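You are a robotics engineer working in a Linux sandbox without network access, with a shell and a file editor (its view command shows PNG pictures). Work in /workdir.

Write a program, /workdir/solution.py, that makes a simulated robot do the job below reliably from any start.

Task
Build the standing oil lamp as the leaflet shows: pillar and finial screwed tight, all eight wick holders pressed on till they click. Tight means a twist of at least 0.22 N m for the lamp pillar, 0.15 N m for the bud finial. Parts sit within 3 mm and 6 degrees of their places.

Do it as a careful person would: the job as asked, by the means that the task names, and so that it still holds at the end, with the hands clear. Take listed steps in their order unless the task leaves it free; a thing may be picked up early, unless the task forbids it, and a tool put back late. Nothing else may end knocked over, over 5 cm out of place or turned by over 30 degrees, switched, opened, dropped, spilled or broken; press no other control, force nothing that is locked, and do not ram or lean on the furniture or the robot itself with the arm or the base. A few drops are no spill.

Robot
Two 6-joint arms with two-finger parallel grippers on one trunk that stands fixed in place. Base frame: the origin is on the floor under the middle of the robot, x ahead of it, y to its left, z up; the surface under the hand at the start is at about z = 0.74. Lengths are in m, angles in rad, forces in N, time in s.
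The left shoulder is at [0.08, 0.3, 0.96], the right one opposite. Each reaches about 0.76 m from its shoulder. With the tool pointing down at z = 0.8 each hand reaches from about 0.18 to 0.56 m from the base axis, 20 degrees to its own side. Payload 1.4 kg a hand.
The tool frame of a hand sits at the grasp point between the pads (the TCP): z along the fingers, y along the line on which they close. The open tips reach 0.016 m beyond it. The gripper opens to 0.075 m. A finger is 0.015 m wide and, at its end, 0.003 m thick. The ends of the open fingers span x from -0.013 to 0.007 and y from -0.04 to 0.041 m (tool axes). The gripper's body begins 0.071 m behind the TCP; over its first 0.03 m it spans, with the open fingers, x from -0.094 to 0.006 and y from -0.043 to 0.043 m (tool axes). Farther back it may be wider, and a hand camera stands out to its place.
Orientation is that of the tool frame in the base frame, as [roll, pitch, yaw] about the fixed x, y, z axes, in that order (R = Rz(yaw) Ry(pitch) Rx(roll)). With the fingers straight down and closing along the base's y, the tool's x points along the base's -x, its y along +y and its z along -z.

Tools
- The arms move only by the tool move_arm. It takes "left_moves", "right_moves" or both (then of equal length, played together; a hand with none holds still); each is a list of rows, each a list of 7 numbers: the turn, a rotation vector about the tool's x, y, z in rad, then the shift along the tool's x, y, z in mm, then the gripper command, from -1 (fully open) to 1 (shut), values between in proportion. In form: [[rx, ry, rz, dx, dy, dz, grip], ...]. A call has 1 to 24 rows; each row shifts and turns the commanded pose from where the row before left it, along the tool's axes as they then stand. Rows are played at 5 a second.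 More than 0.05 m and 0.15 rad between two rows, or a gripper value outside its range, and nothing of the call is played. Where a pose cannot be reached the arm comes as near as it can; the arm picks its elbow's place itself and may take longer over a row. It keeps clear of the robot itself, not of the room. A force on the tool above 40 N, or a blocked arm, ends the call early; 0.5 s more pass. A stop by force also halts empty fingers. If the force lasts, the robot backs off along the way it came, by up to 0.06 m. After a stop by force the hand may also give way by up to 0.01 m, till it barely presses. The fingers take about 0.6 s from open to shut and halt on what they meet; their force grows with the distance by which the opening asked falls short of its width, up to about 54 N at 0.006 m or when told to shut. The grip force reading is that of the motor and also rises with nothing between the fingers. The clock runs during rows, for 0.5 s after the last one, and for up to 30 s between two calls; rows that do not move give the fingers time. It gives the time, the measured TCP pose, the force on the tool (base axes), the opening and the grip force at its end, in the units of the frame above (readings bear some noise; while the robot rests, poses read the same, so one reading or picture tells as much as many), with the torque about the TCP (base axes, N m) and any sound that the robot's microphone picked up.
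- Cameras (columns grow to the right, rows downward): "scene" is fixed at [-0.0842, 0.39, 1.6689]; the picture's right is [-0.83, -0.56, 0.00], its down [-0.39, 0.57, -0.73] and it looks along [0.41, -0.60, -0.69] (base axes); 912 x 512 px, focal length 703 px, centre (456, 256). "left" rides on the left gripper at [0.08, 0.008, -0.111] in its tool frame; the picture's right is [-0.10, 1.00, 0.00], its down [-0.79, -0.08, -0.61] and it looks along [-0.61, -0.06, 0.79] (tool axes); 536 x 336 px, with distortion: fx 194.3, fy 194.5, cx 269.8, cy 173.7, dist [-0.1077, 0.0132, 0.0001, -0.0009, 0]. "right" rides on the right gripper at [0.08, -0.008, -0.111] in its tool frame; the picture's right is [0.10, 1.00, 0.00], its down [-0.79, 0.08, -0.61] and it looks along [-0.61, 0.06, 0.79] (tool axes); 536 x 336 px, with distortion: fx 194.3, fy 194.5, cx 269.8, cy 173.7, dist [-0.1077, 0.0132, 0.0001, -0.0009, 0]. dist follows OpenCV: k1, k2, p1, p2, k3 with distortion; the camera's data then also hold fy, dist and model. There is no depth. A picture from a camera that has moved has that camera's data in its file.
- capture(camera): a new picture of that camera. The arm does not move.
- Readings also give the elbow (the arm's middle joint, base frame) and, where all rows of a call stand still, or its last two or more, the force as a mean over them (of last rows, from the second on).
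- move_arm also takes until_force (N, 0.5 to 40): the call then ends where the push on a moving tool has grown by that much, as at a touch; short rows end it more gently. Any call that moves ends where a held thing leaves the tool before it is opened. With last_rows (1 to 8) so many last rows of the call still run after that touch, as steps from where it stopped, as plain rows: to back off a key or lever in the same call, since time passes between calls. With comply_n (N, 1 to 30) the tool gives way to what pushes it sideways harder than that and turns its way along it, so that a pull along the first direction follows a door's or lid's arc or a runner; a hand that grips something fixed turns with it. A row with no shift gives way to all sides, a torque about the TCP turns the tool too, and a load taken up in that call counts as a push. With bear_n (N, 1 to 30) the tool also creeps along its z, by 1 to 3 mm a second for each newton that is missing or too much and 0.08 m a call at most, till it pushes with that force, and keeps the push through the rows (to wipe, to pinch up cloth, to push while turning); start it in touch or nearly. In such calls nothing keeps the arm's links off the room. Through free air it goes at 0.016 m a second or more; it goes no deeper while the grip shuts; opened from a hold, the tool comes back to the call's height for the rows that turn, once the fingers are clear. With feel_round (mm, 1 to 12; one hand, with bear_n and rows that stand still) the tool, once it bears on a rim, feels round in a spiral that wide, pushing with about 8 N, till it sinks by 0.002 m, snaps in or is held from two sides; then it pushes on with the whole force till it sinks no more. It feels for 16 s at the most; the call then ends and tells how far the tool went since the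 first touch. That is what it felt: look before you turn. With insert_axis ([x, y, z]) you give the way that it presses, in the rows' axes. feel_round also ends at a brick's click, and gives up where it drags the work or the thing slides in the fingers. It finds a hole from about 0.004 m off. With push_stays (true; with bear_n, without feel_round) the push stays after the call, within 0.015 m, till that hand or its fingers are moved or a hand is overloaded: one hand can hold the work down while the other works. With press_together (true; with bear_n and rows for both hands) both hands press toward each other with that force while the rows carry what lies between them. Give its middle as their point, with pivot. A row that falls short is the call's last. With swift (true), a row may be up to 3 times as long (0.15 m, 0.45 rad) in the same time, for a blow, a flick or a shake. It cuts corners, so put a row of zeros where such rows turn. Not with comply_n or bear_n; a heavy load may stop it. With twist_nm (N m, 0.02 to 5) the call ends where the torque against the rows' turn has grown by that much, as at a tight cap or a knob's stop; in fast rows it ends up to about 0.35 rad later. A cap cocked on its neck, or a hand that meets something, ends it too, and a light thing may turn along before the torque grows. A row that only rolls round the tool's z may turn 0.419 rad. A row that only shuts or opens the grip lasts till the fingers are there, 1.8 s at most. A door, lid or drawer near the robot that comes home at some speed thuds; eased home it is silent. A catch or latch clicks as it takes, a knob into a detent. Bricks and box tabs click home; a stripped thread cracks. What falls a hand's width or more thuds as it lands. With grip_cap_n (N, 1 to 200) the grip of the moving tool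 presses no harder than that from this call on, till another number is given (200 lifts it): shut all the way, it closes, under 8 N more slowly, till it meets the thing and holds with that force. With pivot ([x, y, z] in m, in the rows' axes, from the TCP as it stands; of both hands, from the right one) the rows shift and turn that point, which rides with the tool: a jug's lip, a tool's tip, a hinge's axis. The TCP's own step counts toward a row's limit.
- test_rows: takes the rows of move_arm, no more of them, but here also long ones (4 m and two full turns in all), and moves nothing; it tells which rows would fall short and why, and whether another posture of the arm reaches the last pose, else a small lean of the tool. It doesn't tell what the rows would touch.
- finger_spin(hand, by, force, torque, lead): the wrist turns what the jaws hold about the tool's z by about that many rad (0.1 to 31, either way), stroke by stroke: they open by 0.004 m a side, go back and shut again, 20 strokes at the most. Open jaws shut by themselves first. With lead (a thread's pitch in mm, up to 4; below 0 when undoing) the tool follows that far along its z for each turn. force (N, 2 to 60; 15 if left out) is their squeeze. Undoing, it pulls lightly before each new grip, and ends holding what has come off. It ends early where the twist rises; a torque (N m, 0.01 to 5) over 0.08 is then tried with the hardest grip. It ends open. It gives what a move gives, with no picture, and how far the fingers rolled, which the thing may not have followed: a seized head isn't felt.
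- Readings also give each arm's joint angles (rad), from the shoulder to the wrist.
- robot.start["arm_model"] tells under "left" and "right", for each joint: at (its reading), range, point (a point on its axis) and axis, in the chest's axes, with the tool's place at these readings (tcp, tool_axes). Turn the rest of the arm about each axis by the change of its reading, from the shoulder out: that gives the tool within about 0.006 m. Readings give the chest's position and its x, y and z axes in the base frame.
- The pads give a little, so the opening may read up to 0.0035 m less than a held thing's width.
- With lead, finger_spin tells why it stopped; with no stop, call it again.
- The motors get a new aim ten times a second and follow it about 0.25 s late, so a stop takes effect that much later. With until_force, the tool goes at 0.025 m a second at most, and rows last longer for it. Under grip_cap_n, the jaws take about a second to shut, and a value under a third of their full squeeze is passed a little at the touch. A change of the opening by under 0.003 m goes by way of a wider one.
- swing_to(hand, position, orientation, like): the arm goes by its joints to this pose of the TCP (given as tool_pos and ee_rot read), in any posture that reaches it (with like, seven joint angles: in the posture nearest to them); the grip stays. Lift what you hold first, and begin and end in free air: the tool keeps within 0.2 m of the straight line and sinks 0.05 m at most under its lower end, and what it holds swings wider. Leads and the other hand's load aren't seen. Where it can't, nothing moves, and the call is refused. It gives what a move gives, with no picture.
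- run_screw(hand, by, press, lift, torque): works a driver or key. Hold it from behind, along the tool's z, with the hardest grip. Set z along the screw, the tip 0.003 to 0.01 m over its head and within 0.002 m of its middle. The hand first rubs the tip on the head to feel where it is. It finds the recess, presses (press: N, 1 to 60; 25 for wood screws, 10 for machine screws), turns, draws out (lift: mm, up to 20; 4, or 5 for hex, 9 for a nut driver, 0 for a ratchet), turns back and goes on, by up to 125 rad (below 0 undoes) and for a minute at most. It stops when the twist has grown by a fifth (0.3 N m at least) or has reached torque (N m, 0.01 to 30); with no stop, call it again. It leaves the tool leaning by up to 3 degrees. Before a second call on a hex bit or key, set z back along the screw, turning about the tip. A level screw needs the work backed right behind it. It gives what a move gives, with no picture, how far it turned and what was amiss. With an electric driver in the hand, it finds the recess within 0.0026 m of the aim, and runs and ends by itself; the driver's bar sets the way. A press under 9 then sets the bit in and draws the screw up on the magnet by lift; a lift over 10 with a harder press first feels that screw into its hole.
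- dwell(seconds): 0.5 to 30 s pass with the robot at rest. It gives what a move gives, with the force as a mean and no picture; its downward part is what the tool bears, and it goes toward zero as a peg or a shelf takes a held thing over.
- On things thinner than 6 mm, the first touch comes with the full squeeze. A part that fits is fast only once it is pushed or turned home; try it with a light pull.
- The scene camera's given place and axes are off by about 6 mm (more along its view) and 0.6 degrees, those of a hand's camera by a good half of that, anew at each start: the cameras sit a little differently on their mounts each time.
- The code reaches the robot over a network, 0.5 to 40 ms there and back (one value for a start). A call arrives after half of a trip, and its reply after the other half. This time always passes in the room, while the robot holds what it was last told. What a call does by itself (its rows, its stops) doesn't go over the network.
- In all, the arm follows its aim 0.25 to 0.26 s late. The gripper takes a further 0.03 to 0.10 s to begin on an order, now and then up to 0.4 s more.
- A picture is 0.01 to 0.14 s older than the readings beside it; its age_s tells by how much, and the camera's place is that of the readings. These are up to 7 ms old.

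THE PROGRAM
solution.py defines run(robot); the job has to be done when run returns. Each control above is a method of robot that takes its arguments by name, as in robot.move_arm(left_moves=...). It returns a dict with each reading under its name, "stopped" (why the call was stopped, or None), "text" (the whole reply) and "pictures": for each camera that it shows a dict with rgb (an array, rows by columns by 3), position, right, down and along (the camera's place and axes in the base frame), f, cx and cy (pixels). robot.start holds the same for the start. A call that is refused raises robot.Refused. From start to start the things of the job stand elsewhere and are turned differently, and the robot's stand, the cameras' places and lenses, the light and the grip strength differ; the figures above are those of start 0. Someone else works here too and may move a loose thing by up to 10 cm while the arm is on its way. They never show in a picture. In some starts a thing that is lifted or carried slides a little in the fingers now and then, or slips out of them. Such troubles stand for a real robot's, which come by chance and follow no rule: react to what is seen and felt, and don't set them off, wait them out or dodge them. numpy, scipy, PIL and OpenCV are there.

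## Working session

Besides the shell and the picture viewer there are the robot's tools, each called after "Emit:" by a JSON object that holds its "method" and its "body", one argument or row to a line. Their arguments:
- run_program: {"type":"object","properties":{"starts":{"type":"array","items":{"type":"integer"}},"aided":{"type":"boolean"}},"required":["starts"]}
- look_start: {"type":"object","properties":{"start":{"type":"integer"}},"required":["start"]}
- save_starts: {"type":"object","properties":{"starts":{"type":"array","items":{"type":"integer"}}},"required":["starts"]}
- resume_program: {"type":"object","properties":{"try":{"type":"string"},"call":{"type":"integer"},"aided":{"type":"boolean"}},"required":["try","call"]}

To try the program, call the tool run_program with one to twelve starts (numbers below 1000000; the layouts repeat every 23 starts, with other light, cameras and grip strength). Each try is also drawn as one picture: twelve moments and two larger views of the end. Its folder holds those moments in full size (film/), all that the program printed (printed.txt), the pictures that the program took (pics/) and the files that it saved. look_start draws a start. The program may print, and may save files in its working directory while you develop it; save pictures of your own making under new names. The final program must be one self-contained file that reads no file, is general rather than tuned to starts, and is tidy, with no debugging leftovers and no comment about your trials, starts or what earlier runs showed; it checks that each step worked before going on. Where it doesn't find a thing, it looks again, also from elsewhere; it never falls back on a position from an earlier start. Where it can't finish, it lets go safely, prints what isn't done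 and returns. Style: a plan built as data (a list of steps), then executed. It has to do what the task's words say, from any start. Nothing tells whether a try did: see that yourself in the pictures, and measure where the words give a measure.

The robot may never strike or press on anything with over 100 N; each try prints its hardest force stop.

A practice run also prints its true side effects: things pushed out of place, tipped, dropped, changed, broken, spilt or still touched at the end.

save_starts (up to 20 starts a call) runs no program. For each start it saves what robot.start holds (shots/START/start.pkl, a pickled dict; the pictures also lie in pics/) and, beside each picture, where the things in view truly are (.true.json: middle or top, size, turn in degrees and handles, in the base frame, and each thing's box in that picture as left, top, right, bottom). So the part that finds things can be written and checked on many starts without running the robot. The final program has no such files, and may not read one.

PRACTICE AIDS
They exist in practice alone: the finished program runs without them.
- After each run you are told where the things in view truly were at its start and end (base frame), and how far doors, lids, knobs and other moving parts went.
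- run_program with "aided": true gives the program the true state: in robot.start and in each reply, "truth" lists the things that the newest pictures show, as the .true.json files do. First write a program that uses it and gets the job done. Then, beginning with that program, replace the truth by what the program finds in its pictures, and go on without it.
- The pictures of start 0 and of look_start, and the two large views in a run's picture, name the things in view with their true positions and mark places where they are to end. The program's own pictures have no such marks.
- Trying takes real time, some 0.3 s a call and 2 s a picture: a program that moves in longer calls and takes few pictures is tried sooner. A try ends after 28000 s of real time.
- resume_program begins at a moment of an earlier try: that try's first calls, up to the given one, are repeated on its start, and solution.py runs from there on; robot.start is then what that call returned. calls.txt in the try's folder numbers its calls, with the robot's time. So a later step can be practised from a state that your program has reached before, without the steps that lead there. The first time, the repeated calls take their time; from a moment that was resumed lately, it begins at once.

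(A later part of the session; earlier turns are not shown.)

```bash
cd /workdir; cat src/a_base.py src/b_shapes.py src/c_room.py
```

```text
import cv2
import numpy as np
from scipy import ndimage
from scipy.spatial.transform import Rotation

MM = 1e-3
DEG = np.pi / 180
TABLE_Z = 0.74
UP = np.array([0.0, 0.0, 1.0])


# ---------------------------------------------------------------- geometry

def rot(vector):
    return cv2.Rodrigues(np.asarray(vector, float))[0]


def rotvec(matrix):
    return Rotation.from_matrix(matrix[:3, :3]).as_rotvec()


def pose(position=(0, 0, 0), axes=np.eye(3)):
    result = np.eye(4)
    result[:3, :3], result[:3, 3] = axes, position
    return result


def pose_from_axes(position, x, y, z):
    u, _, v = np.linalg.svd(np.array([x, y, z], float).T)
    return pose(position, u @ v)


def inverse(frame):
    return pose(-frame[:3, :3].T @ frame[:3, 3], frame[:3, :3].T)


def apply(frame, points):
    return np.asarray(points) @ frame[:3, :3].T + frame[:3, 3]


def apply_each(frames, points):
    return points @ np.swapaxes(frames[..., :3, :3], -1, -2) + frames[..., None, :3, 3]


def shifted(frames, shift):
    result = np.array(frames)
    result[..., :3, 3] += shift
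    return result


def raised(frames, height):
    return shifted(frames, UP * height)


def turn_about(point, vector):
    """The motion that turns space about a line through a point."""
    axes = rot(vector)
    return pose(point - axes @ point, axes)


def between(a, b, share):
    axes = a[:3, :3] @ rot(share * rotvec(inverse(a) @ b))
    return pose(a[:3, 3] + share * (b[:3, 3] - a[:3, 3]), axes)


def unit(vectors):
    return vectors / (np.linalg.norm(vectors, axis=-1, keepdims=True) + 1e-12)


def length(vectors):
    return np.linalg.norm(vectors, axis=-1)


def wrap(angle, period=2 * np.pi):
    return (angle + period / 2) % period - period / 2


def heading(vector):
    return np.arctan2(vector[1], vector[0])


def along(angle):
    return np.array([np.cos(angle), np.sin(angle), 0.0])


def turns(axis, angles):
    """Poses turned about the x, y or z axis (0, 1, 2), one for each angle."""
    angles, a, b = np.asarray(angles, float), (axis + 1) % 3, (axis + 2) % 3
    frames = np.tile(np.eye(4), angles.shape + (1, 1))
    frames[..., a, a] = frames[..., b, b] = np.cos(angles)
    frames[..., b, a], frames[..., a, b] = np.sin(angles), -np.sin(angles)
    return frames


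def tool_turns(yaw, tilt=0.0, roll=0.0):
    """Fingers down with the gripper's body toward yaw, leaning toward yaw by tilt, rolled about the fingers."""
    return turns(2, yaw) @ turns(1, np.pi - np.asarray(tilt)) @ turns(2, roll)


def grid(*ranges):
    """All combinations of the ranges' values, one array for each range."""
    return [values.ravel() for values in np.meshgrid(*ranges, indexing="ij")]


def thin(points, cell):
    return points[np.unique(np.floor(points / cell).astype(int), axis=0, return_index=True)[1]]


def segment_distance(points, a, b):
    share = np.clip(np.sum((points - a) * (b - a), -1) / np.sum((b - a) ** 2, -1), 0, 1)
    return length(points - a - share[..., None] * (b - a))


# ---------------------------------------------------------------- the arm as it really stands

class ArmModel:
    """Kinematics of one arm, and the errors between its readings and its true pose."""

    MOVING = [0, 1, 3, 4, 5, 6]
    UPPER, FORE, WRIST, CRANK, ELBOW_BEND = 0.264, 0.2522, 0.074, 0.02, 0.2402
    HAND = np.array([0.044, 0.0, 0.1663])
    # joint zeros (6), camera turn (3), camera shift (3), sag per N m (joints 2 to 5), play (joints 4 and 5),
    # the base's lean (2) and shift (3)
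    PRIOR = np.r_[np.zeros(12), np.array([0.05, 0.09, 0.25, 0.5, 0.1, 0.08]) * DEG, np.zeros(5)]
    SPREAD = np.r_[[3 * DEG] * 6, [0.35 * DEG] * 3, [4 * MM] * 3, np.array([0.02, 0.04, 0.15, 0.2, 0.05, 0.05]) * DEG,
                   [0.5 * DEG] * 2, 8 * MM, 8 * MM, 4 * MM]
    JITTER = np.array([0.08, 0.04, 0.05, 0.08, 0.12, 0.12]) * DEG

    def __init__(self, start, side):
        model, chest = start["arm_model"][side], np.array(start["chest position"])
        self.side, self.mirror = side, 1 if side == "right" else -1
        self.at = np.array(model["at"])[self.MOVING]
        self.limits = np.array(model["range"])[self.MOVING]
        self.points = np.array(model["point"])[self.MOVING] + chest
        self.axes = unit(np.array(model["axis"])[self.MOVING])
        self.home = pose_from_axes(model["tcp"] + chest, *model["tool_axes"])
        self.base = np.r_[self.points[0, :2], self.points[1, 2]]
        self.mount = inverse(self.read(start)) @ camera_pose(start["pictures"][side])
        self.errors = self.PRIOR.copy()

    def read(self, reply):
        axes = Rotation.from_euler("xyz", reply[self.side + "_ee_rot"]).as_matrix()
        return pose(reply[self.side + "_tool_pos"], axes)

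    def angles(self, reply):
        return np.array(reply[self.side + "_joint angles"])[self.MOVING]

    def chain(self, q):
        """The tool's pose, and a point and the axis of each joint."""
        frame, points, axes = np.eye(4), [], []
        for point, axis, angle in zip(self.points, self.axes, q - self.at):
            points.append(apply(frame, point))
            axes.append(frame[:3, :3] @ axis)
            frame = frame @ turn_about(point, axis * angle)
        return frame @ self.home, np.array(points), np.array(axes)

    def solve(self, tools):
        """Joint angles for tool poses, and whether the arm is long enough for them."""
        tools = np.asarray(tools)
        wrist = tools[..., :3, 3] - tools[..., :3, :3] @ self.HAND - self.base
        bearing = np.arctan2(wrist[..., 1], wrist[..., 0])
        c, s = np.cos(bearing)[..., None], np.sin(bearing)[..., None]
        out = c * tools[..., 0, :3] + s * tools[..., 1, :3]
        side = c * tools[..., 1, :3] - s * tools[..., 0, :3]
        pitch = np.arctan2(out[..., 2], tools[..., 2, 2]) % (2 * np.pi)
        u = length(wrist[..., :2]) - self.CRANK - self.WRIST * np.sin(pitch)
        v = wrist[..., 2] - self.WRIST * np.cos(pitch)
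        stretch = (u * u + v * v - self.UPPER ** 2 - self.FORE ** 2) / (2 * self.UPPER * self.FORE)
        bend = np.arccos(np.clip(stretch, -1, np.cos(3 * DEG)))
        shoulder = np.arctan2(u, v) - np.arctan2(self.FORE * np.sin(bend), self.UPPER + self.FORE * np.cos(bend))
        elbow = bend + self.ELBOW_BEND
        q = np.stack([self.mirror * bearing, shoulder, elbow, pitch - shoulder - elbow,
                      np.pi / 2 - self.mirror * np.arcsin(np.clip(side[..., 2], -1, 1)),
                      self.mirror * np.arctan2(side[..., 0], side[..., 1])], -1)
        return q, abs(stretch) < 1

    def postures(self, tools):
        """Joint angles as they would read at true tool poses, and how far they keep from the joints' limits."""
        q, reached = self.solve(inverse(self.stand()) @ tools)
        q = q - self.errors[:6]
        return q, np.where(reached, self.margin(q), -1.0)

    def margin(self, q):
        limits = np.minimum(q - self.limits[:, 0], self.limits[:, 1] - q).min(-1)
        return np.minimum(limits, (q[..., 2] - self.ELBOW_BEND - 2 * DEG) / 2)

    def within(self, q, margin):
        return np.clip(q, self.limits[:, 0] + margin, self.limits[:, 1] - margin)

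    def tools(self, q):
        """True tool poses and skeletons for joint angles as read."""
        tools, skeletons = self.forward(q + self.errors[:6])
        return self.stand() @ tools, apply(self.stand(), skeletons)

    def forward(self, q):
        """Tool poses for arrays of joint angles, and the arm's skeleton: shoulder, elbow, wrist, the wrist's motor."""
        bearing, shoulder, elbow, wrist, swing, roll = np.moveaxis(np.asarray(q)[..., None], -2, 0)
        out = np.concatenate([np.cos(bearing), self.mirror * np.sin(bearing), 0 * bearing], -1)
        side = np.cross(UP, out)

        def way(pitch):
            return np.sin(pitch) * out + np.cos(pitch) * UP

        pitch = shoulder + elbow + wrist
        first = self.base + self.CRANK * out
        second = first + self.UPPER * way(shoulder)
        third = second + self.FORE * way(shoulder + elbow - self.ELBOW_BEND)
        centre = third + self.WRIST * way(pitch)
        z = np.sin(swing) * way(pitch) + self.mirror * np.cos(swing) * side
        x, y = way(pitch + np.pi / 2), np.cross(z, way(pitch + np.pi / 2))
        x, y = np.cos(roll) * x + self.mirror * np.sin(roll) * y, np.cos(roll) * y - self.mirror * np.sin(roll) * x
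        tools = np.zeros(out.shape[:-1] + (4, 4))
        tools[..., :3, :3], tools[..., 3, 3] = np.stack([x, y, z], -1), 1
        tools[..., :3, 3] = centre + tools[..., :3, :3] @ self.HAND
        return tools, np.stack([first, second, third, centre, centre + 0.06 * way(pitch - np.pi / 2)], -2)

    def error_terms(self, q):
        """How the error figures add up to each joint's error in this posture."""
        tool, points, axes = self.chain(q)
        wrist = apply(tool, -self.HAND)
        masses = [(1.4, (points[1] + points[2]) / 2), (1.0, (points[2] + points[3]) / 2),
                  (0.45, 0.7 * wrist + 0.3 * points[3]), (0.9, wrist + 0.053 * tool[:3, 2])]
        terms = np.zeros((6, len(self.PRIOR)))
        terms[:, :6] = np.eye(6)
        for j in range(1, 5):
            moment = sum(mass * (centre - points[j]) for mass, centre in masses[j - 1:])
            torque = 9.81 * (axes[j, 1] * moment[0] - axes[j, 0] * moment[1])
            terms[j, 11 + j] = torque
            if j >= 3:
                terms[j, 13 + j] = np.tanh(torque / 0.03)
        return terms

    def stand(self):
        return shifted(turn_about(self.base, np.r_[self.errors[18:20], 0]), self.errors[20:23])

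    def correction(self, q, slack=0.0):
        """The motion that takes the pose as read to the true pose."""
        true = self.stand() @ self.chain(q + self.error_terms(q) @ self.errors + slack)[0]
        return true @ inverse(self.chain(q)[0])

    def camera_in_tool(self):
        return self.mount @ pose(self.errors[9:12], rot(self.errors[6:9]))

    def twists(self, q, camera):
        """The camera's twist (turn, then shift at the origin) for each error figure and for each joint."""
        terms = self.error_terms(q)
        _, points, axes = self.chain(q + terms @ self.errors)
        points, axes = apply(self.stand(), points), axes @ self.stand()[:3, :3].T
        joints = np.vstack([axes.T, np.cross(points, axes).T])
        figures = joints @ terms
        figures[:, 6:9] = np.vstack([camera[:3, :3], np.cross(camera[:3, 3], camera[:3, :3].T).T])
        figures[3:, 9:12] = camera[:3, :3]
        figures[:, 18:20] = np.vstack([np.eye(3), np.cross(self.base, np.eye(3)).T])[:, :2]
        figures[3:, 20:23] = np.eye(3)
        return figures, joints


# ---------------------------------------------------------------- pictures

def camera_pose(picture):
    return pose_from_axes(picture["position"], picture["right"], picture["down"], picture["along"])


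def blur(image, sigma):
    return cv2.GaussianBlur(image, (0, 0), sigma)


def grown(mask, pixels):
    """A mask widened by so many pixels, or narrowed if that is negative."""
    disc = cv2.getStructuringElement(cv2.MORPH_ELLIPSE, (2 * abs(pixels) + 1,) * 2)
    return (cv2.dilate if pixels > 0 else cv2.erode)(np.uint8(mask), disc) > 0


def sample(image, pixels, outside=0.0):
    """Bilinear values of an image at an array of pixels."""
    flat = np.asarray(pixels, np.float32).reshape(-1, 2)
    padded = np.zeros((len(flat) // 512 + 1, 512, 2), np.float32)
    padded.reshape(-1, 2)[:len(flat)] = flat
    values = cv2.remap(image, padded, None, cv2.INTER_LINEAR, borderValue=(outside,) * 4)
    return values.reshape(-1, *image.shape[2:])[:len(flat)].reshape(np.shape(pixels)[:-1] + image.shape[2:])


class View:
    """A picture with its camera's pose. Its pixels are sorted into table, warm (brass, wood) and pale (paper)."""

    def __init__(self, picture, arm=None, reply=None):
        self.rgb = np.asarray(picture["rgb"]).astype(np.float32)
        self.focal = np.array([picture["f"], picture.get("fy", picture["f"])])
        self.centre = np.array([picture["cx"], picture["cy"]], float)
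        self.dist = np.array(picture.get("dist", np.zeros(5)), float)
        self.given = self.camera = camera_pose(picture)
        self.arm, self.slack = arm, np.zeros(6)
        if arm:
            self.q, self.gap = arm.angles(reply), reply[arm.side + "_finger_gap"]
            self.place()
        red, green, blue = np.moveaxis(np.log(blur(self.rgb, 0.8) + 6), 2, 0)
        teal = (green - red > 0.15) & (blue - red > 0.1) & (green - blue > -0.12)
        hue, light = np.median([(blue - red)[teal], green[teal]], 1) if teal.sum() > 200 else (0.35, 4.9)
        self.table = (blue - red > 0.45 * hue) & (green - red > 0.12) & (green - blue > -0.12)
        self.warm = (green - blue > 0.2) & ~self.table
        self.pale = (green > light + 0.2) & ~self.warm & ~self.table

    def place(self):
        """Put the camera where the arm's model says that it was."""
        arm = self.arm
        self.tool = arm.correction(self.q, self.slack) @ self.given @ inverse(arm.mount)
        self.camera = self.tool @ arm.camera_in_tool()

    @property
    def eye(self):
        return self.camera[:3, 3]

    def project(self, points):
        local = (points - self.eye) @ self.camera[:3, :3]
        x, y = np.moveaxis(local[..., :2] / np.maximum(local[..., 2:], 1e-4), -1, 0)
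        k1, k2, p1, p2, _ = self.dist
        r2 = np.minimum(x * x + y * y, 6.0)
        scale = 1 + r2 * (k1 + k2 * r2)
        bent = [x * scale + 2 * p1 * x * y + p2 * (r2 + 2 * x * x), y * scale + p1 * (r2 + 2 * y * y) + 2 * p2 * x * y]
        return np.clip(np.stack(bent, -1) * self.focal + self.centre, -9e3, 9e3)

    def region(self, corners):
        """The pixels within a flat polygon in space."""
        rim = np.linspace(corners, np.roll(corners, -1, 0), 60, axis=1).reshape(-1, 3)
        local = apply(inverse(self.camera), rim)
        local[:, 2] = np.maximum(local[:, 2], length(local[:, :2]) / 2.4)
        mask = np.zeros(self.table.shape, np.uint8)
        return cv2.fillPoly(mask, [np.int32(self.project(apply(self.camera, local)) * 16)], 1, shift=4) > 0

    def inside(self, pixels, border=2):
        rows, columns = self.rgb.shape[:2]
        return np.all((pixels > border) & (pixels < np.array([columns, rows]) - 1 - border), -1)


# ---------------------------------------------------------------- the table's grain as a reference

class TableMap:
    """A mosaic of the table top's grain. Matching pictures by it calibrates the arms and places each picture."""

    CELL, ORIGIN, SHAPE = 1.25 * MM, np.array([-0.05, -1.0]), (800, 1400)
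    HALF_PATCH, STRIDE = 18, 24

    def __init__(self):
        self.total = np.zeros(self.SHAPE, np.float32)
        self.weight = np.zeros(self.SHAPE, np.float32)

    @classmethod
    def points(cls, cells):
        xy = cls.ORIGIN + np.asarray(cells) * cls.CELL
        return np.concatenate([xy, np.full(xy.shape[:-1] + (1,), TABLE_Z)], -1)

    @classmethod
    def grain(cls, view):
< truncated lines 354-484 >
...ves the height at which it is best held, its width there, and how high up it can still be held.
    """

    def __init__(self, name, profile, grip, beaks=0, beak=None, pins=(0, 0)):
        self.name, self.beaks = name, beaks
        self.grip_height, self.grip_width, self.grip_top = np.array(grip) * MM
        self.profile = np.array(profile, float) * MM
        self.height, self.base_radius = self.profile[:, 1].max(), self.profile[1, 0]
        pieces = [np.linspace(a, b, int(length(b - a) / (3 * MM)) + 1, endpoint=False)
                  for a, b in zip(self.profile, self.profile[1:])]
        radii, heights = np.vstack(pieces + [self.profile[-1:]]).T[:, :, None]
        count = 180 if beaks else 96 if radii.max() > 30 * MM else 48
        angles = np.arange(count) * 2 * np.pi / count
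        heights = heights + 0 * angles
        if beaks:
            reach, half_width, rise, power = beak
            point = np.clip(1 - abs(wrap(angles, 2 * np.pi / beaks)) / (half_width * DEG), 0, 1) ** power
            share = np.clip((radii - radii.max()) / (9 * MM) + 1, 0, 1) * point
            radii, heights = radii + share * reach * MM, heights + share * rise * MM
        self.grid = np.stack([radii * np.cos(angles), radii * np.sin(angles), heights], -1)
        self.radius = float(length(self.grid[..., :2]).max())
        low, high = self.grid[:-1], self.grid[1:]
        self.quads = np.stack([low, np.roll(low, -1, 1), np.roll(high, -1, 1), high], 2)
        self.middles = self.quads.mean(2)
        self.normals = unit(np.cross(self.quads[:, :, 2] - self.quads[:, :, 0],
                                     self.quads[:, :, 3] - self.quads[:, :, 1]))
        self.pins = [(pins[0] * along(2 * np.pi * k / beaks) + pins[1] * UP) * MM for k in range(beaks)]
        pins = [pin + UP * height * MM + along(angle) * 1.8 * MM
                for pin in self.pins for height in (2, 6) for angle in np.arange(4) * np.pi / 2]
        self.cloud = np.vstack([thin(self.grid[:len(pieces[0]) - 1:-1].reshape(-1, 3), 3.5 * MM), *pins])
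        self.skin = thin(self.grid.reshape(-1, 3), max(self.radius / 14, 1.2 * MM))
        self.hull = np.array([along(angle) * self.radius + UP * height
                              for angle in np.arange(8) * np.pi / 4 for height in (0, self.height)])

    def rests(self):
        """The ways in which the part can rest on a level surface, upright first, with its middle over the origin."""
        if self.radius > 0.04:
            return [np.eye(4)]
        (r, z), (last_r, last_z) = self.profile[1:].T, self.profile[:-1].T
        middle = UP * np.average((z + last_z) / 2, weights=(z - last_z) * (r * r + r * last_r + last_r * last_r))
        section = np.vstack([self.profile, self.profile * (-1, 1)])
        hull, found = ConvexHull(section), []
        for ends, (out, up, offset) in zip(section[hull.simplices], hull.equations):
            spots = np.sort((ends - middle[::2]) @ (-up, out))
            if out > -1e-6 and spots[0] < 0.5 * MM and spots[1] > -0.5 * MM and spots[1] - spots[0] > 2.5 * MM:
                frame = turns(1, np.arctan2(out, -up))
                found.append(shifted(frame, -apply(frame, middle) * (1, 1, 0) - UP * offset))
        return sorted(found, key=lambda frame: -frame[2, 2])

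    def distance(self, points):
        """Roughly, from points in the part's frame to the cylinder round it."""
        half = self.height / 2
        return np.maximum(length(points[..., :2]) - self.radius, abs(points[..., 2] - half) - half)

    def outline(self, view, frame):
        """Points of the part (in its own frame) on its outline in a view, and the outward normals in the picture."""
        eye = apply(inverse(frame), view.eye)
        front = np.sum(self.normals * (eye - self.middles), -1) > 0
        k, j = np.nonzero(front[:-1] != front[1:])
        m, n = np.nonzero(front != np.roll(front, -1, 1))
        ends = np.vstack([self.quads[k, j, 2:], self.quads[m, n, 1:3]])
        hidden = np.vstack([self.middles[k + front[k, j], j], self.middles[m, (n + front[m, n]) % front.shape[1]]])
        pixels = view.project(apply(frame, ends))
        middle, run = pixels.mean(1), pixels[:, 1] - pixels[:, 0]
        normals = unit(run[:, ::-1] * (1, -1))
        normals *= np.sign(np.sum(normals * (middle - view.project(apply(frame, hidden))), 1))[:, None]
        keep = view.inside(middle, 5)
        if keep.any():
            corner = middle[keep].min(0) - 4
            mask = self.paint(view, frame, corner, middle[keep].max(0) + 4 - corner, 2, front)
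            keep &= sample(mask, (middle + normals - corner) * 2) < 0.5
        return ends.mean(1)[keep], normals[keep], np.minimum(length(run), 2.0)[keep]

    def paint(self, view, frame, corner, size, zoom=1, front=None):
        """The part's silhouette within a window of the view."""
        if front is None:
            front = np.sum(self.normals * (apply(inverse(frame), view.eye) - self.middles), -1) > 0
        mask = np.zeros(np.ceil(np.asarray(size)[::-1] * zoom).astype(int), np.float32)
        for quad in np.int32((view.project(apply(frame, self.quads[front])) - corner) * zoom * 16):
            cv2.fillConvexPoly(mask, quad, 1.0, shift=4)
        return mask


def dish_profile(rim, rim_height, height):
    """Only a dish's bright lip counts as its outline: the wall below mirrors the table."""
    return [(0, rim_height - 1.6), (rim - 1, rim_height - 1.5), (rim, rim_height - 0.8), (rim - 0.7, rim_height),
            (rim - 9, 3), (12.2, 3), (12.2, height), (0, height)]


FOOT = Shape("foot", [(0, 2), (65.3, 2), (65.3, 7.2), (61.3, 11.6), (56, 14), (42, 21.5), (21.5, 28), (21.5, 32),
                      (3.7, 32), (3.9, 113), (3, 114), (0, 114)], (70, 7.6, 100))
DRIP_PLATE = Shape("drip plate", dish_profile(53.4, 12.1, 24), (15.5, 25.4, 23.5))
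KNOP = Shape("knop", [(0, 0), (12.8, 0), (12.8, 3), (21.5, 14.7), (21.5, 19), (12.8, 27), (12.6, 30), (0, 30)],
             (14, 43, 19))
RING = Shape("ribbed ring", [(0, 0), (14.5, 0), (17.3, 2.7), (17.3, 15), (15, 17.6), (0, 17.6)],
             (12.5, 34.6, 15))
PILLAR = Shape("pillar", [(0, 0), (16, 0), (16, 5), (11.8, 9), (11.8, 33), (17.2, 37), (17.2, 40.2), (2.9, 40.2),
                          (3, 127), (2, 128), (0, 128)], (68, 6, 120))
FIVE_DISH = Shape("five-beaked dish", dish_profile(63.4, 12.1, 24), (15.5, 25.4, 23.5),
                  5, (13.6, 10.9, 0.85, 1.05), (45, 4))
BALUSTER = Shape("baluster", [(0, 0), (12.4, 0), (12.4, 2), (8.5, 6.4), (15.4, 14.5), (15.4, 17.6), (9.2, 28),
                              (12.4, 30), (12.4, 32), (0, 32)], (14, 31, 17.5))
THREE_DISH = Shape("three-beaked dish", dish_profile(45.1, 12.4, 22), (15.5, 25.4, 22),
                   3, (14.1, 15.9, 0.9, 1.35), (26, 4))
FINIAL = Shape("finial", [(0, 0), (13.4, 0), (13.4, 12.5), (7, 15.5), (12, 21), (12.9, 27), (7.1, 38.4), (1, 48),
                          (0, 48)], (25, 26, 27))
HOLDER = Shape("wick holder", [(0, 0), (6.85, 0), (6.85, 16.7), (3.8, 20.2), (1.9, 20.5), (2.8, 24.3), (1.1, 31),
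                               (0, 31)], (13, 13.7, 16))
SHAPES = (FOOT, DRIP_PLATE, KNOP, RING, PILLAR, FIVE_DISH, BALUSTER, THREE_DISH, FINIAL, HOLDER)


class Thing:
    """A part and where it is. While it is held, in_hand is its pose in the tool's frame, and rest is how it stood."""

    def __init__(self, shape, frame):
        self.shape, self.frame, self.in_hand, self.rest = shape, frame, None, None

    @property
    def position(self):
        return self.frame[:3, 3]

    @property
    def middle(self):
        return apply(self.frame, UP * min(self.shape.grip_height, self.shape.height / 2))

    @property
    def points(self):
        return apply(self.frame, self.shape.cloud)

    @property
    def upright(self):
        return self.frame[2, 2] > 0.9

    @property
    def yaw(self):
        return heading(self.frame[:, 0])


def edge_image(view):
    """Colour channels in which the outlines of brass stand out more than its highlights."""
    if not hasattr(view, "edges"):
        red, green, blue = np.moveaxis(np.sqrt(blur(view.rgb, 0.5) + 4), 2, 0)
        view.edges = np.dstack([red - blue, 1.5 * (green - (red + blue) / 2), 0.2 * (red + green + blue) / 3])
    return view.edges


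def find_edges(view, pixels, normals, reach):
    """For outline points, how far out along their normals the edge lies (pixels), and how clear it is."""
    steps = np.arange(-reach - 1, reach + 1.01, 0.5)
    strip = sample(edge_image(view), pixels[:, None] + steps[:, None] * normals[:, None])
    slope = length(strip[:, 2:] - strip[:, :-2])
    left, peak, right = slope[:, :-2], slope[:, 1:-1], slope[:, 2:]
    score = (peak >= left) * (peak > right) * np.minimum(peak, 0.6) * np.exp(-0.7 * (steps[2:-2] / reach) ** 2)
    rows, best = np.arange(len(pixels)), score.argmax(1)
    left, peak, right = left[rows, best], peak[rows, best], right[rows, best]
    offset = steps[2:-2][best] + 0.25 * (left - right) / np.minimum(left + right - 2 * peak, -1e-6)
    return offset, np.clip((peak - 0.06) / 0.25, 0, 1) * (score[rows, best] > 0)
from b_shapes import *


# ---------------------------------------------------------------- the room that an arm takes up

class Solid:
    """Convex blocks, given by their corners in mm, with a table of distances to them."""

    def __init__(self, blocks, cell):
        blocks = [np.array(block, float) * MM for block in blocks]
        self.blocks, self.corners, self.cell = blocks, np.vstack(blocks), cell
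        self.low = self.corners.min(0) - 0.045
        self.last = np.int32((self.corners.max(0) + 0.045 - self.low) / cell)
        filled = np.zeros(self.last + 1, bool)
        for block in blocks:
            first, last = (np.int32((end - self.low) / cell) for end in (block.min(0), block.max(0) + 2 * cell))
            window = tuple(slice(a, b) for a, b in zip(first, last))
            points, planes = np.moveaxis(np.mgrid[window], 0, -1) * cell + self.low, ConvexHull(block).equations
            filled[window] |= np.all([points @ plane[:3] + plane[3] < cell / 3 for plane in planes], 0)
        inner, outer = (np.float32(ndimage.distance_transform_edt(mask)) for mask in (filled, ~filled))
        self.table = (outer - inner) * cell

    def distance(self, points):
        cells = np.clip(np.int32((points - self.low) / self.cell + 0.5), 0, self.last)
        return self.table[cells[..., 0], cells[..., 1], cells[..., 2]]


def slabs(*levels):
    """Corners of a block from its sections (z, x from, x to, y from, y to)."""
    return [(x, y, z) for z, *sides in levels for x in sides[:2] for y in sides[2:]]


FINGER = Solid([slabs((16, -8, 6.5, 0, 3), (0, -20, 6.5, 0, 5), (-20, -35, 6.5, 0, 10)),
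                slabs((-20, -35, 6.5, 0, 10), (-38, -55, 6.5, 0, 17)),
                slabs((-38, -55, 6.5, 0, 17), (-52, -94, 6.5, 0, 23), (-64, -94, 6.5, 0, 15))], MM)
PALM = Solid([slabs((-64, -94, 6.5, -43, 43), (-101, -94, 6.5, -43, 43)),
              [(-44 + 31 * np.cos(a), 31 * np.sin(a), z) for a in np.arange(8) * np.pi / 4 for z in (-95, -200)],
              slabs((-100, -96, -60, -18, 18), (-136, -96, -60, -18, 18)),
              slabs((-125, -44, 90, -16, 16), (-139, -44, 90, -16, 16)),
              [(x, y, z) for x, z in ((93, -113), (105, -128), (93, -149), (76, -129)) for y in (-22, 22)]], 2 * MM)


def hand_corners(gap):
    finger = FINGER.corners + (0, gap / 2, 0)
    return np.vstack([finger, finger * (1, -1, 1), PALM.corners])


def hand_distance(local, gap):
    """Distance from points in the tool frame to the hand."""
    beside = np.stack([local[..., 0], abs(local[..., 1]) - gap / 2, local[..., 2]], -1)
    return np.minimum(FINGER.distance(beside), PALM.distance(local))


TRUNK_MIDDLE, TRUNK_SIZE = np.array([0.0, 0.0, 0.83]), np.array([0.33, 0.9, 0.1])
TRUNK_EDGES = np.vstack([np.linspace(a, b, 113 if a[1] != b[1] else 14) for side in (-0.45, 0.45) for a, b in (
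    ((0.165, -0.45, 0.83 + side / 9), (0.165, 0.45, 0.83 + side / 9)), ((0.165, side, 0.78), (0.165, side, 0.88)),
    ((0.06, side, 0.78), (0.165, side, 0.78)), ((0.06, side, 0.88), (0.165, side, 0.88)))])


def trunk_distance(corners):
    return (abs(corners - TRUNK_MIDDLE) - TRUNK_SIZE / 2).max(-1).min(-1)


def behind_trunk(eyes, points):
    return trunk_distance(np.linspace(eyes, points, 24, axis=-2)) < 0.003


def own_clearance(model, q, gap):
    """For arrays of joint angles, how far the hand keeps from the table, the trunk and its own arm.

    The further a place is from the fingertips, the less exactly it is known, and the more room it is given.
    The robot itself keeps off the trunk by its readings, so the poses as read must be clear of it too.
    """
    (tools, skeletons), own = model.tools(q), hand_corners(gap)
    corners, read = apply_each(tools, own), model.forward(q)[0]
    trunk = trunk_distance(apply_each(read, own))
    near = np.float32(read[trunk < 0.04])
    edges = hand_distance((np.float32(TRUNK_EDGES) - near[:, None, :3, 3]) @ near[:, :3, :3], gap).min(-1)
    trunk[trunk < 0.04] = np.minimum(trunk[trunk < 0.04], edges + 0.002)
    forearm = np.linspace(skeletons[:, 1], skeletons[:, 2], 8, axis=1)
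    return np.min([(corners[..., 2] - TABLE_Z - 0.018 * length(own)).min(-1) + 0.002,
                   trunk, trunk_distance(corners) + 0.015, trunk_distance(forearm) - 0.04,
                   segment_distance(corners, skeletons[:, :1], skeletons[:, 1:2]).min(-1) - 0.055,
                   segment_distance(corners, model.base, model.base - 0.1 * UP).min(-1) - 0.075], 0)


def clearance(model, q, gap, points, load=None):
    """For arrays of joint angles, how far the arm, its hand and its load keep from points."""
    tools, skeletons = model.tools(q)
    corners, room = apply_each(tools, hand_corners(gap)), np.full(len(q), 0.04)
    tall = thin(points[points[:, 2] > TABLE_Z + 0.09], 0.012)
    for part in np.array_split(np.arange(len(q)), len(q) // 30 + 1) if len(q) else ():
        def near(cloud, places, reach):
            low, high = places.min((0, 1)) - reach, places.max((0, 1)) + reach
            return np.float32(cloud[np.all((cloud > low) & (cloud < high), 1)])

        frames = np.float32(tools[part])
        local = (near(points, corners[part], 0.12 if load else 0.04) - frames[:, None, :3, 3]) @ frames[:, :3, :3]
        found = [hand_distance(local, gap) - 0.02 * np.minimum(length(local), 0.2)]
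        beside = near(tall, skeletons[part], 0.1)
        for link, radius in enumerate((0.055, 0.06, 0.045, 0.042)):
            first, last = skeletons[part, link, None], skeletons[part, link + 1, None]
            found.append(segment_distance(beside, first, last) - radius)
        if load:
            found.append(load.shape.distance(apply(inverse(load.in_hand), local)))
            found.append(apply_each(tools[part] @ load.in_hand, load.shape.hull)[..., 2] - TABLE_Z)
        room[part] = np.concatenate(found, 1).min(1, initial=0.04)
    return room
```

```bash
cd /workdir; cat src/d_hand.py src/e_bench.py
```

```text
from c_room import *


# ---------------------------------------------------------------- moving a hand

class Trouble(Exception):
    """A step did not go as meant."""


class Hand:
    """One arm, moved by true poses of its tool.

    Slack and offset are what the last picture added to the arm's model. The aim runs ahead of the tool by the lead,
    against sag, and the command runs ahead of the aim by each joint's drag, against friction. The robot does not
    tell its command, so that is reckoned from the rows, and checked by where free moves end.
    """

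    OPEN = 0.075
    # for each joint: how far friction holds it back, and how far it yields to a N m
    LAG = np.array([0.05, 0.15, 0.06, 0.36, 0.3, 0.36]) * DEG
    YIELD = np.array([0.13, 0.13, 0.15, 1.0, 1.2, 1.2]) * DEG
    TOUCH = 2.5

    def __init__(self, robot, side):
        self.robot, self.side, self.reply = robot, side, robot.start
        self.model = ArmModel(robot.start, side)
        self.command, self.grip = self.model.read(robot.start), -1.0
        self.lead, self.slack, self.offset = np.zeros(6), np.zeros(6), np.eye(4)
        self.aim, self.drag, self.checks = self.command, np.zeros(6), 0
        self.load, self.hold, self.failures, self.clicked, self.resting = None, 0.0, [], False, False

    @property
    def read(self):
        return self.model.read(self.reply)

    @property
    def q(self):
        return self.model.solve(self.read)[0]

    @property
    def tool(self):
        return self.offset @ self.model.correction(self.q, self.slack) @ self.read

    @property
    def gap(self):
        return self.reply[self.side + "_finger_gap"]

    @property
    def borne(self):
        return self.reply[self.side + "_wrist_force"][2]

    @property
    def twist(self):
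        return self.reply[self.side + "_wrist_torque"][2]

    def as_read(self, tool):
        """The pose that the arm reads when its tool truly stands at this one."""
        q = self.model.postures(tool)[0]
        for _ in range(2):
            read = inverse(self.offset @ self.model.correction(q, self.slack)) @ tool
            q = self.model.solve(read)[0]
        return read

    def rows_to(self, aim, step=0.04):
        """Rows for a straight line to a pose as read, as far as it can be reached, rounded as the robot takes them."""
        start, rows = self.aim, []
        change = inverse(start) @ aim
        count = int(max(length(change[:3, 3]) / step, length(rotvec(change)) / 0.12)) + 1
        for k in range(1, count + 1):
            before, self.aim = self.aim, between(start, aim, k / count)
            q = self.model.solve(np.array([before, self.aim]))[0]
            self.drag = np.clip(self.drag + 10 * (q[1] - q[0]), -self.LAG, self.LAG)
            change = inverse(self.command) @ self.model.forward(self.model.within(q[1] + self.drag, 0.3 * DEG))[0]
            turn, shift = np.round(rotvec(change) / DEG, 2) * DEG, np.round(change[:3, 3] / MM, 1)
            self.command = self.command @ pose(shift * MM, rot(turn))
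            rows.append([*turn.tolist(), *shift.tolist(), self.grip])
        return rows

    def still(self, count):
        return [[0.0] * 6 + [self.grip]] * count

    def send(self, rows):
        self.reply = self.robot.move_arm(**{self.side + "_moves": rows})
        self.clicked |= "snap" in str(self.reply.get("heard"))

    def rest(self):
        """Wait till the arm has come to rest."""
        for _ in range(8):
            before = self.read
            self.send(self.still(1))
            if length(self.read[:3, 3] - before[:3, 3]) < 0.5 * MM:
                break

    def play(self, rows):
        """Play rows. It is trouble if they are cut short, or if the load has left the fingers."""
        for first in range(0, len(rows), 24):
            try:
                self.send(rows[first:first + 24])
                cause = self.reply["stopped"] or next((key for key in self.reply if "out of reach" in key), None)
            except self.robot.Refused as refusal:
                cause = str(refusal)
            if cause:
                self.rest()
                self.aim = self.command = self.read
                self.lead[:] = self.drag[:] = self.checks = 0
            if self.load and self.gap < 0.5 * self.hold:
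                name, self.load = self.load.shape.name, None
                raise Trouble(f"the {name} slipped out of the fingers")
            if cause:
                raise Trouble(cause)

    def go(self, *tools, leads=None):
        """Go through true poses, in straight lines, with the present lead or with one for each pose.

        An arm that is nearly straight takes longer to come to rest.
        """
        rows = []
        for tool, lead in zip(tools, leads or [self.lead] * len(tools)):
            read, self.lead = self.as_read(tool), lead.copy()
            rows += self.rows_to(pose(read[:3, 3] + lead[3:], rot(lead[:3]) @ read[:3, :3]), 0.012)
        self.play(rows and rows + self.still(5 if self.model.solve(self.aim)[0][2] < 52 * DEG else 1))

    def travel(self, space, tool):
        """Go to a true pose: straight out into free air, round what is in the way, and straight in."""
        leaving, entering = space.way_out(self.tool), space.way_out(tool)[::-1]
        way = space.route(*self.model.postures(np.array([leaving[-1], entering[0]]))[0])
        if way is None:
            raise Trouble("no free way")
        self.go(*leaving[1:])
        self.lead, self.slack, self.offset, rows = np.zeros(6), np.zeros(6), np.eye(4), []
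        for first, last, room in zip(way[0], way[0][1:], way[1]):
            for q in space.line(first, last, float(np.clip(2 * room, 0.015, 0.06)))[1:]:
                rows += self.rows_to(self.model.forward(q)[0])
            rows += self.still(1)
        self.play(rows)
        if not self.load and self.model.margin(self.q) > 15 * DEG and length((self.read - self.aim)[:3, 3]) < 0.012:
            self.checks = min(self.checks + 1, 9)
            self.command = shifted(self.command, (self.read - self.aim)[:3, 3] / (self.checks + 1))
        if len(entering) > 1:
            self.settle(entering[0], 2 * MM)
            self.go(*entering[1:])

    def miss(self, tool):
        now = self.tool
        return np.r_[rotvec(tool @ inverse(now)), tool[:3, 3] - now[:3, 3]]

    def above(self, tool):
        return self.tool[2, 3] - tool[2, 3]

    def learn(self, tool):
        """Lead the aim by what the soft joints fall short of this pose."""
        miss = self.miss(tool)
        self.lead += 0.6 * np.r_[miss[:3] * (abs(miss[:3]) > 0.6 * DEG), miss[3:]]
        self.lead = np.clip(self.lead, *np.outer((-1, 1), np.repeat((4 * DEG, 0.02), 3)))

    def settle(self, tool, tolerance=0.8 * MM):
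        for _ in range(7):
            self.go(tool)
            miss = self.miss(tool)
            if length(miss[3:] * (1, 1, 0.5)) < tolerance and length(miss[:3]) < 1.2 * DEG:
                break
            self.learn(tool)

    def press(self, force, shift=0.0):
        """From where the hand stands, push straight down with a force, and rub sideways by a shift."""
        q = self.q
        tool, points, axes = self.model.chain(q)
        torques = -force * np.cross(axes, tool[:3, 3] - points)[:, 2]
        self.play(self.rows_to(shifted(self.model.forward(q + self.YIELD * torques)[0], shift), 4 * MM) + self.still(1))

    def lower(self, tool, free, spots=(), beyond=0.0):
        """Go straight down to a pose, or a little beyond it, till something bears the hand or a click is heard.

        Heights count from the pose. Under the height free, what is held may be guided by a rod; near the heights
        in spots a touch is likely. Returns the height at which the hand ends.
        """
        height, forces, touches, self.clicked, self.resting = self.above(tool), [], [], False, False
        for _ in range(80):
            if height <= -beyond or self.clicked or self.resting:
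                break
            nearest = min((abs(height - spot) for spot in spots), default=1.0)
            height = max(height - np.clip(0.5 * nearest - MM, 1.5 * MM, 5 * MM), -beyond)
            self.go(raised(tool, height))
            forces.append(self.borne)
            idle = np.median(forces[:3])
            if self.borne > idle + self.TOUCH or self.above(tool) > height + 6 * MM:
                self.press(idle + 2 * self.TOUCH)
                height = self.above(tool)
                stalled = sum(abs(height - touch) < 0.7 * MM for touch in touches) >= 2
                self.resting = stalled or self.borne > idle + self.TOUCH
                touches.append(height)
            elif height >= free:
                self.learn(raised(tool, height))
        return self.above(tool)

    def relax(self):
        """Stop pushing on what the hand touches."""
        self.go(self.tool)

    def open_to(self, gap):
        grip, self.load = float(np.clip(1 - 2 * gap / self.OPEN, -1, 1)), None
        if grip != self.grip:
            self.grip = grip
            self.play(self.still(2))

    def shut(self, width):
        """Shut the fingers on something of this width."""
        opening, self.grip = self.gap, 1.0
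        self.play(self.still(3))
        self.hold = self.gap
        if abs(self.gap + MM - width) > 2.7 * MM:
            self.open_to(opening)
            raise Trouble("the fingers did not close on the part")

    def picture(self):
        self.rest()
        return View(self.robot.capture(camera=self.side)["pictures"][self.side], self.model, self.reply)
from d_hand import *


# ---------------------------------------------------------------- the table, the leaflet and the board

class Overhead:
    """Maps of the work area as seen from straight above."""

    CELL, ORIGIN, SHAPE = 2 * MM, np.array([0.05, -1.05]), (470, 950)

    @classmethod
    def points(cls, cells, height=0.0):
        xy = cls.ORIGIN + np.asarray(cells) * cls.CELL
        return np.concatenate([xy, np.full(xy.shape[:-1] + (1,), TABLE_Z + height)], -1)

    @classmethod
    def everywhere(cls):
        return cls.points(np.moveaxis(np.indices(cls.SHAPE), 0, -1))

    @classmethod
    def votes(cls, views, masks, height):
        """For each kind of mask, how many views show it at each place of this height. Near views count more."""
        coarse, total = cls.points(np.moveaxis(np.mgrid[2:cls.SHAPE[0]:5, 2:cls.SHAPE[1]:5], 0, -1), height), 0
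        for view, kinds in zip(views, masks):
            pixels, weight = (cv2.resize(np.float32(values), cls.SHAPE[::-1])
                              for values in (view.project(coarse), (0.3 / length(coarse - view.eye)) ** 2))
            total = total + cv2.remap(np.float32(np.dstack(kinds)), pixels, None, cv2.INTER_LINEAR) * weight[..., None]
        return np.moveaxis(total, 2, 0)

    @classmethod
    def lay(cls, score, size):
        """The pose of the rectangle of this size that covers the highest score. Its x points away from the robot."""
        side = max(cls.SHAPE)

        def best(angle):
            axes = turns(2, angle)[:2, :2]
            start = np.array(cls.SHAPE) / 2 - axes @ (side / 2, side / 2)
            turned = cv2.warpAffine(score, np.c_[axes[::-1, ::-1], start[::-1]], (side, side),
                                    flags=cv2.INTER_LINEAR | cv2.WARP_INVERSE_MAP)
            means = cv2.blur(turned, tuple(np.int32(np.array(size[::-1]) / cls.CELL) // 2 * 2 + 1))
            return means.max(), angle, cls.points(start + axes @ np.unravel_index(means.argmax(), means.shape))

        angle = max(map(best, np.arange(-90, 90, 4) * DEG))[1]
        _, angle, middle = max(map(best, angle + np.arange(-3, 3.1, 0.5) * DEG))
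        return pose(middle, rot(UP * (angle + np.pi * (along(angle) @ middle < 0))))


def rectangle(size, height=0.0):
    return np.c_[np.array([(-1, -1), (1, -1), (1, 1), (-1, 1)]) * size / 2, np.full(4, height)]


def inset(frame, size, points):
    """How far points lie within a rectangle."""
    return (np.array(size) / 2 - abs(apply(inverse(frame), points)[..., :2])).min(-1)


def sheet(origin, first, second, cell):
    a, b = grid(*(np.linspace(0, 1, int(length(side) / cell) + 2) for side in (first, second)))
    return np.array(origin) + np.outer(a, first) + np.outer(b, second)


class Bench:
    """What stays where it is: the table with the wall behind it, the leaflet on its stand, and the board."""

    BOARD, BOARD_HEIGHT = (0.086, 0.18), 0.012
    STAND, LEAFLET = (0.2, 0.42), np.array([0.08, 0.0, 0.287])

    def __init__(self, views):
        masks = [(view.table, view.warm, view.pale) for view in views]
        table, warm, pale = Overhead.votes(views, masks, 0.0)
        total = table + warm + pale + 0.1
        labels = ndimage.label(grown(table / total > 0.6, -3))[0]
        top = grown(labels == np.bincount(labels[labels > 0]).argmax(), 3)
        middle, self.size, angle = cv2.minAreaRect(np.float32(Overhead.points(np.argwhere(top))[:, :2]))
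        self.table = pose((*middle, TABLE_Z), rot(UP * angle * DEG))
        within = inset(self.table, self.size, Overhead.everywhere()) > 0
        self.stand = Overhead.lay(np.float32((pale - table) / total * within), self.STAND)
        slices = [(table, warm, pale), Overhead.votes(views, masks, self.BOARD_HEIGHT)]
        solid = np.min([(warm - 3 * table) / (warm + 3 * table + pale + 0.1) for table, warm, pale in slices], 0)
        self.board = Overhead.lay(blur(np.float32(solid * within), 2), self.BOARD)
        (depth, width), (short, long) = self.STAND, np.array(self.BOARD) - 0.003
        corner, across = np.array([-depth / 2, -width / 2 - 0.005, 0]), np.array([0, width + 0.01, 0])
        edge = corner + [(0, 0, 0), self.LEAFLET, (depth, 0, 0)]
        self.faces = [apply(self.stand, face) for face in (
            edge, edge + across, np.vstack([edge[:2], edge[1::-1] + across]))]
        self.faces.append(TRUNK_MIDDLE + rectangle(TRUNK_SIZE[:2], TRUNK_SIZE[2] / 2))
        back = apply(inverse(self.stand) @ self.table, rectangle(self.size))[:, 0].max()
        self.points = np.vstack([
            apply(self.stand, sheet(corner, across, self.LEAFLET, 0.012)),
            apply(self.stand, sheet(corner, across, (back + depth / 2, 0, 0), 0.03)),
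            apply(self.stand, sheet((back + 0.01, -0.8, 0), (0, 1.6, 0), (0, 0, 0.6), 0.03)),
            apply(self.board, sheet((-short / 2, -long / 2, self.BOARD_HEIGHT), (short, 0, 0), (0, long, 0), 0.005))])

    def floor(self, point):
        """The point of the table or the board under a point."""
        return np.r_[point[:2], TABLE_Z + self.BOARD_HEIGHT * (inset(self.board, self.BOARD, point) > 0)]

    def open_top(self, points):
        """How far points lie from the table's edges and from the leaflet's stand."""
        return np.minimum(inset(self.table, self.size, points), -inset(self.stand, self.STAND, points))

    def evidence(self, view):
        """For each pixel: 1 where a part is, -1 where none is, 0 where the picture does not tell.

        The first layer speaks of places lower than the board's top, which it may hide; the second of all above.
        """
        result = np.float32(view.warm | ~grown(grown(~view.table & ~view.warm & ~view.pale, -4), 8))
        beyond = ~view.region(apply(self.table, rectangle(self.size)))
        for face in self.faces:
            beyond |= view.region(face)
        result[grown(beyond, 2)] = 0
        shades = edge_image(view)
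        contrast = length(shades - np.median(shades[view.table], 0)) if view.table.any() else 0 * result
        halo = grown(view.table, 2) & (contrast < 0.45 * cv2.dilate(contrast, np.ones((5, 5))))
        result[view.table | halo] = -1
        top, bottom = (view.region(apply(self.board, rectangle(self.BOARD, z))) for z in (self.BOARD_HEIGHT, 0))
        result[grown(top | bottom, 1) & (result > 0)] = 0
        low, wood = result.copy(), grown(top & (view.warm | view.pale), -2)
        if wood.sum() > 100:
            weight, shades = np.float32(wood), np.log(blur(view.rgb, 0.6) + 6)
            for _ in range(3):
                usual = blur(shades * weight[..., None], 10) / (blur(weight, 10)[..., None] + 1e-6)
                odd = (abs(shades - usual).max(-1) > 0.16) & wood
                weight = np.float32(wood & ~odd) + 0.01 * wood
            result[wood] = np.where(grown(grown(odd, 2), -2), 1, -1)[wood]
        return np.dstack([low, result])
```

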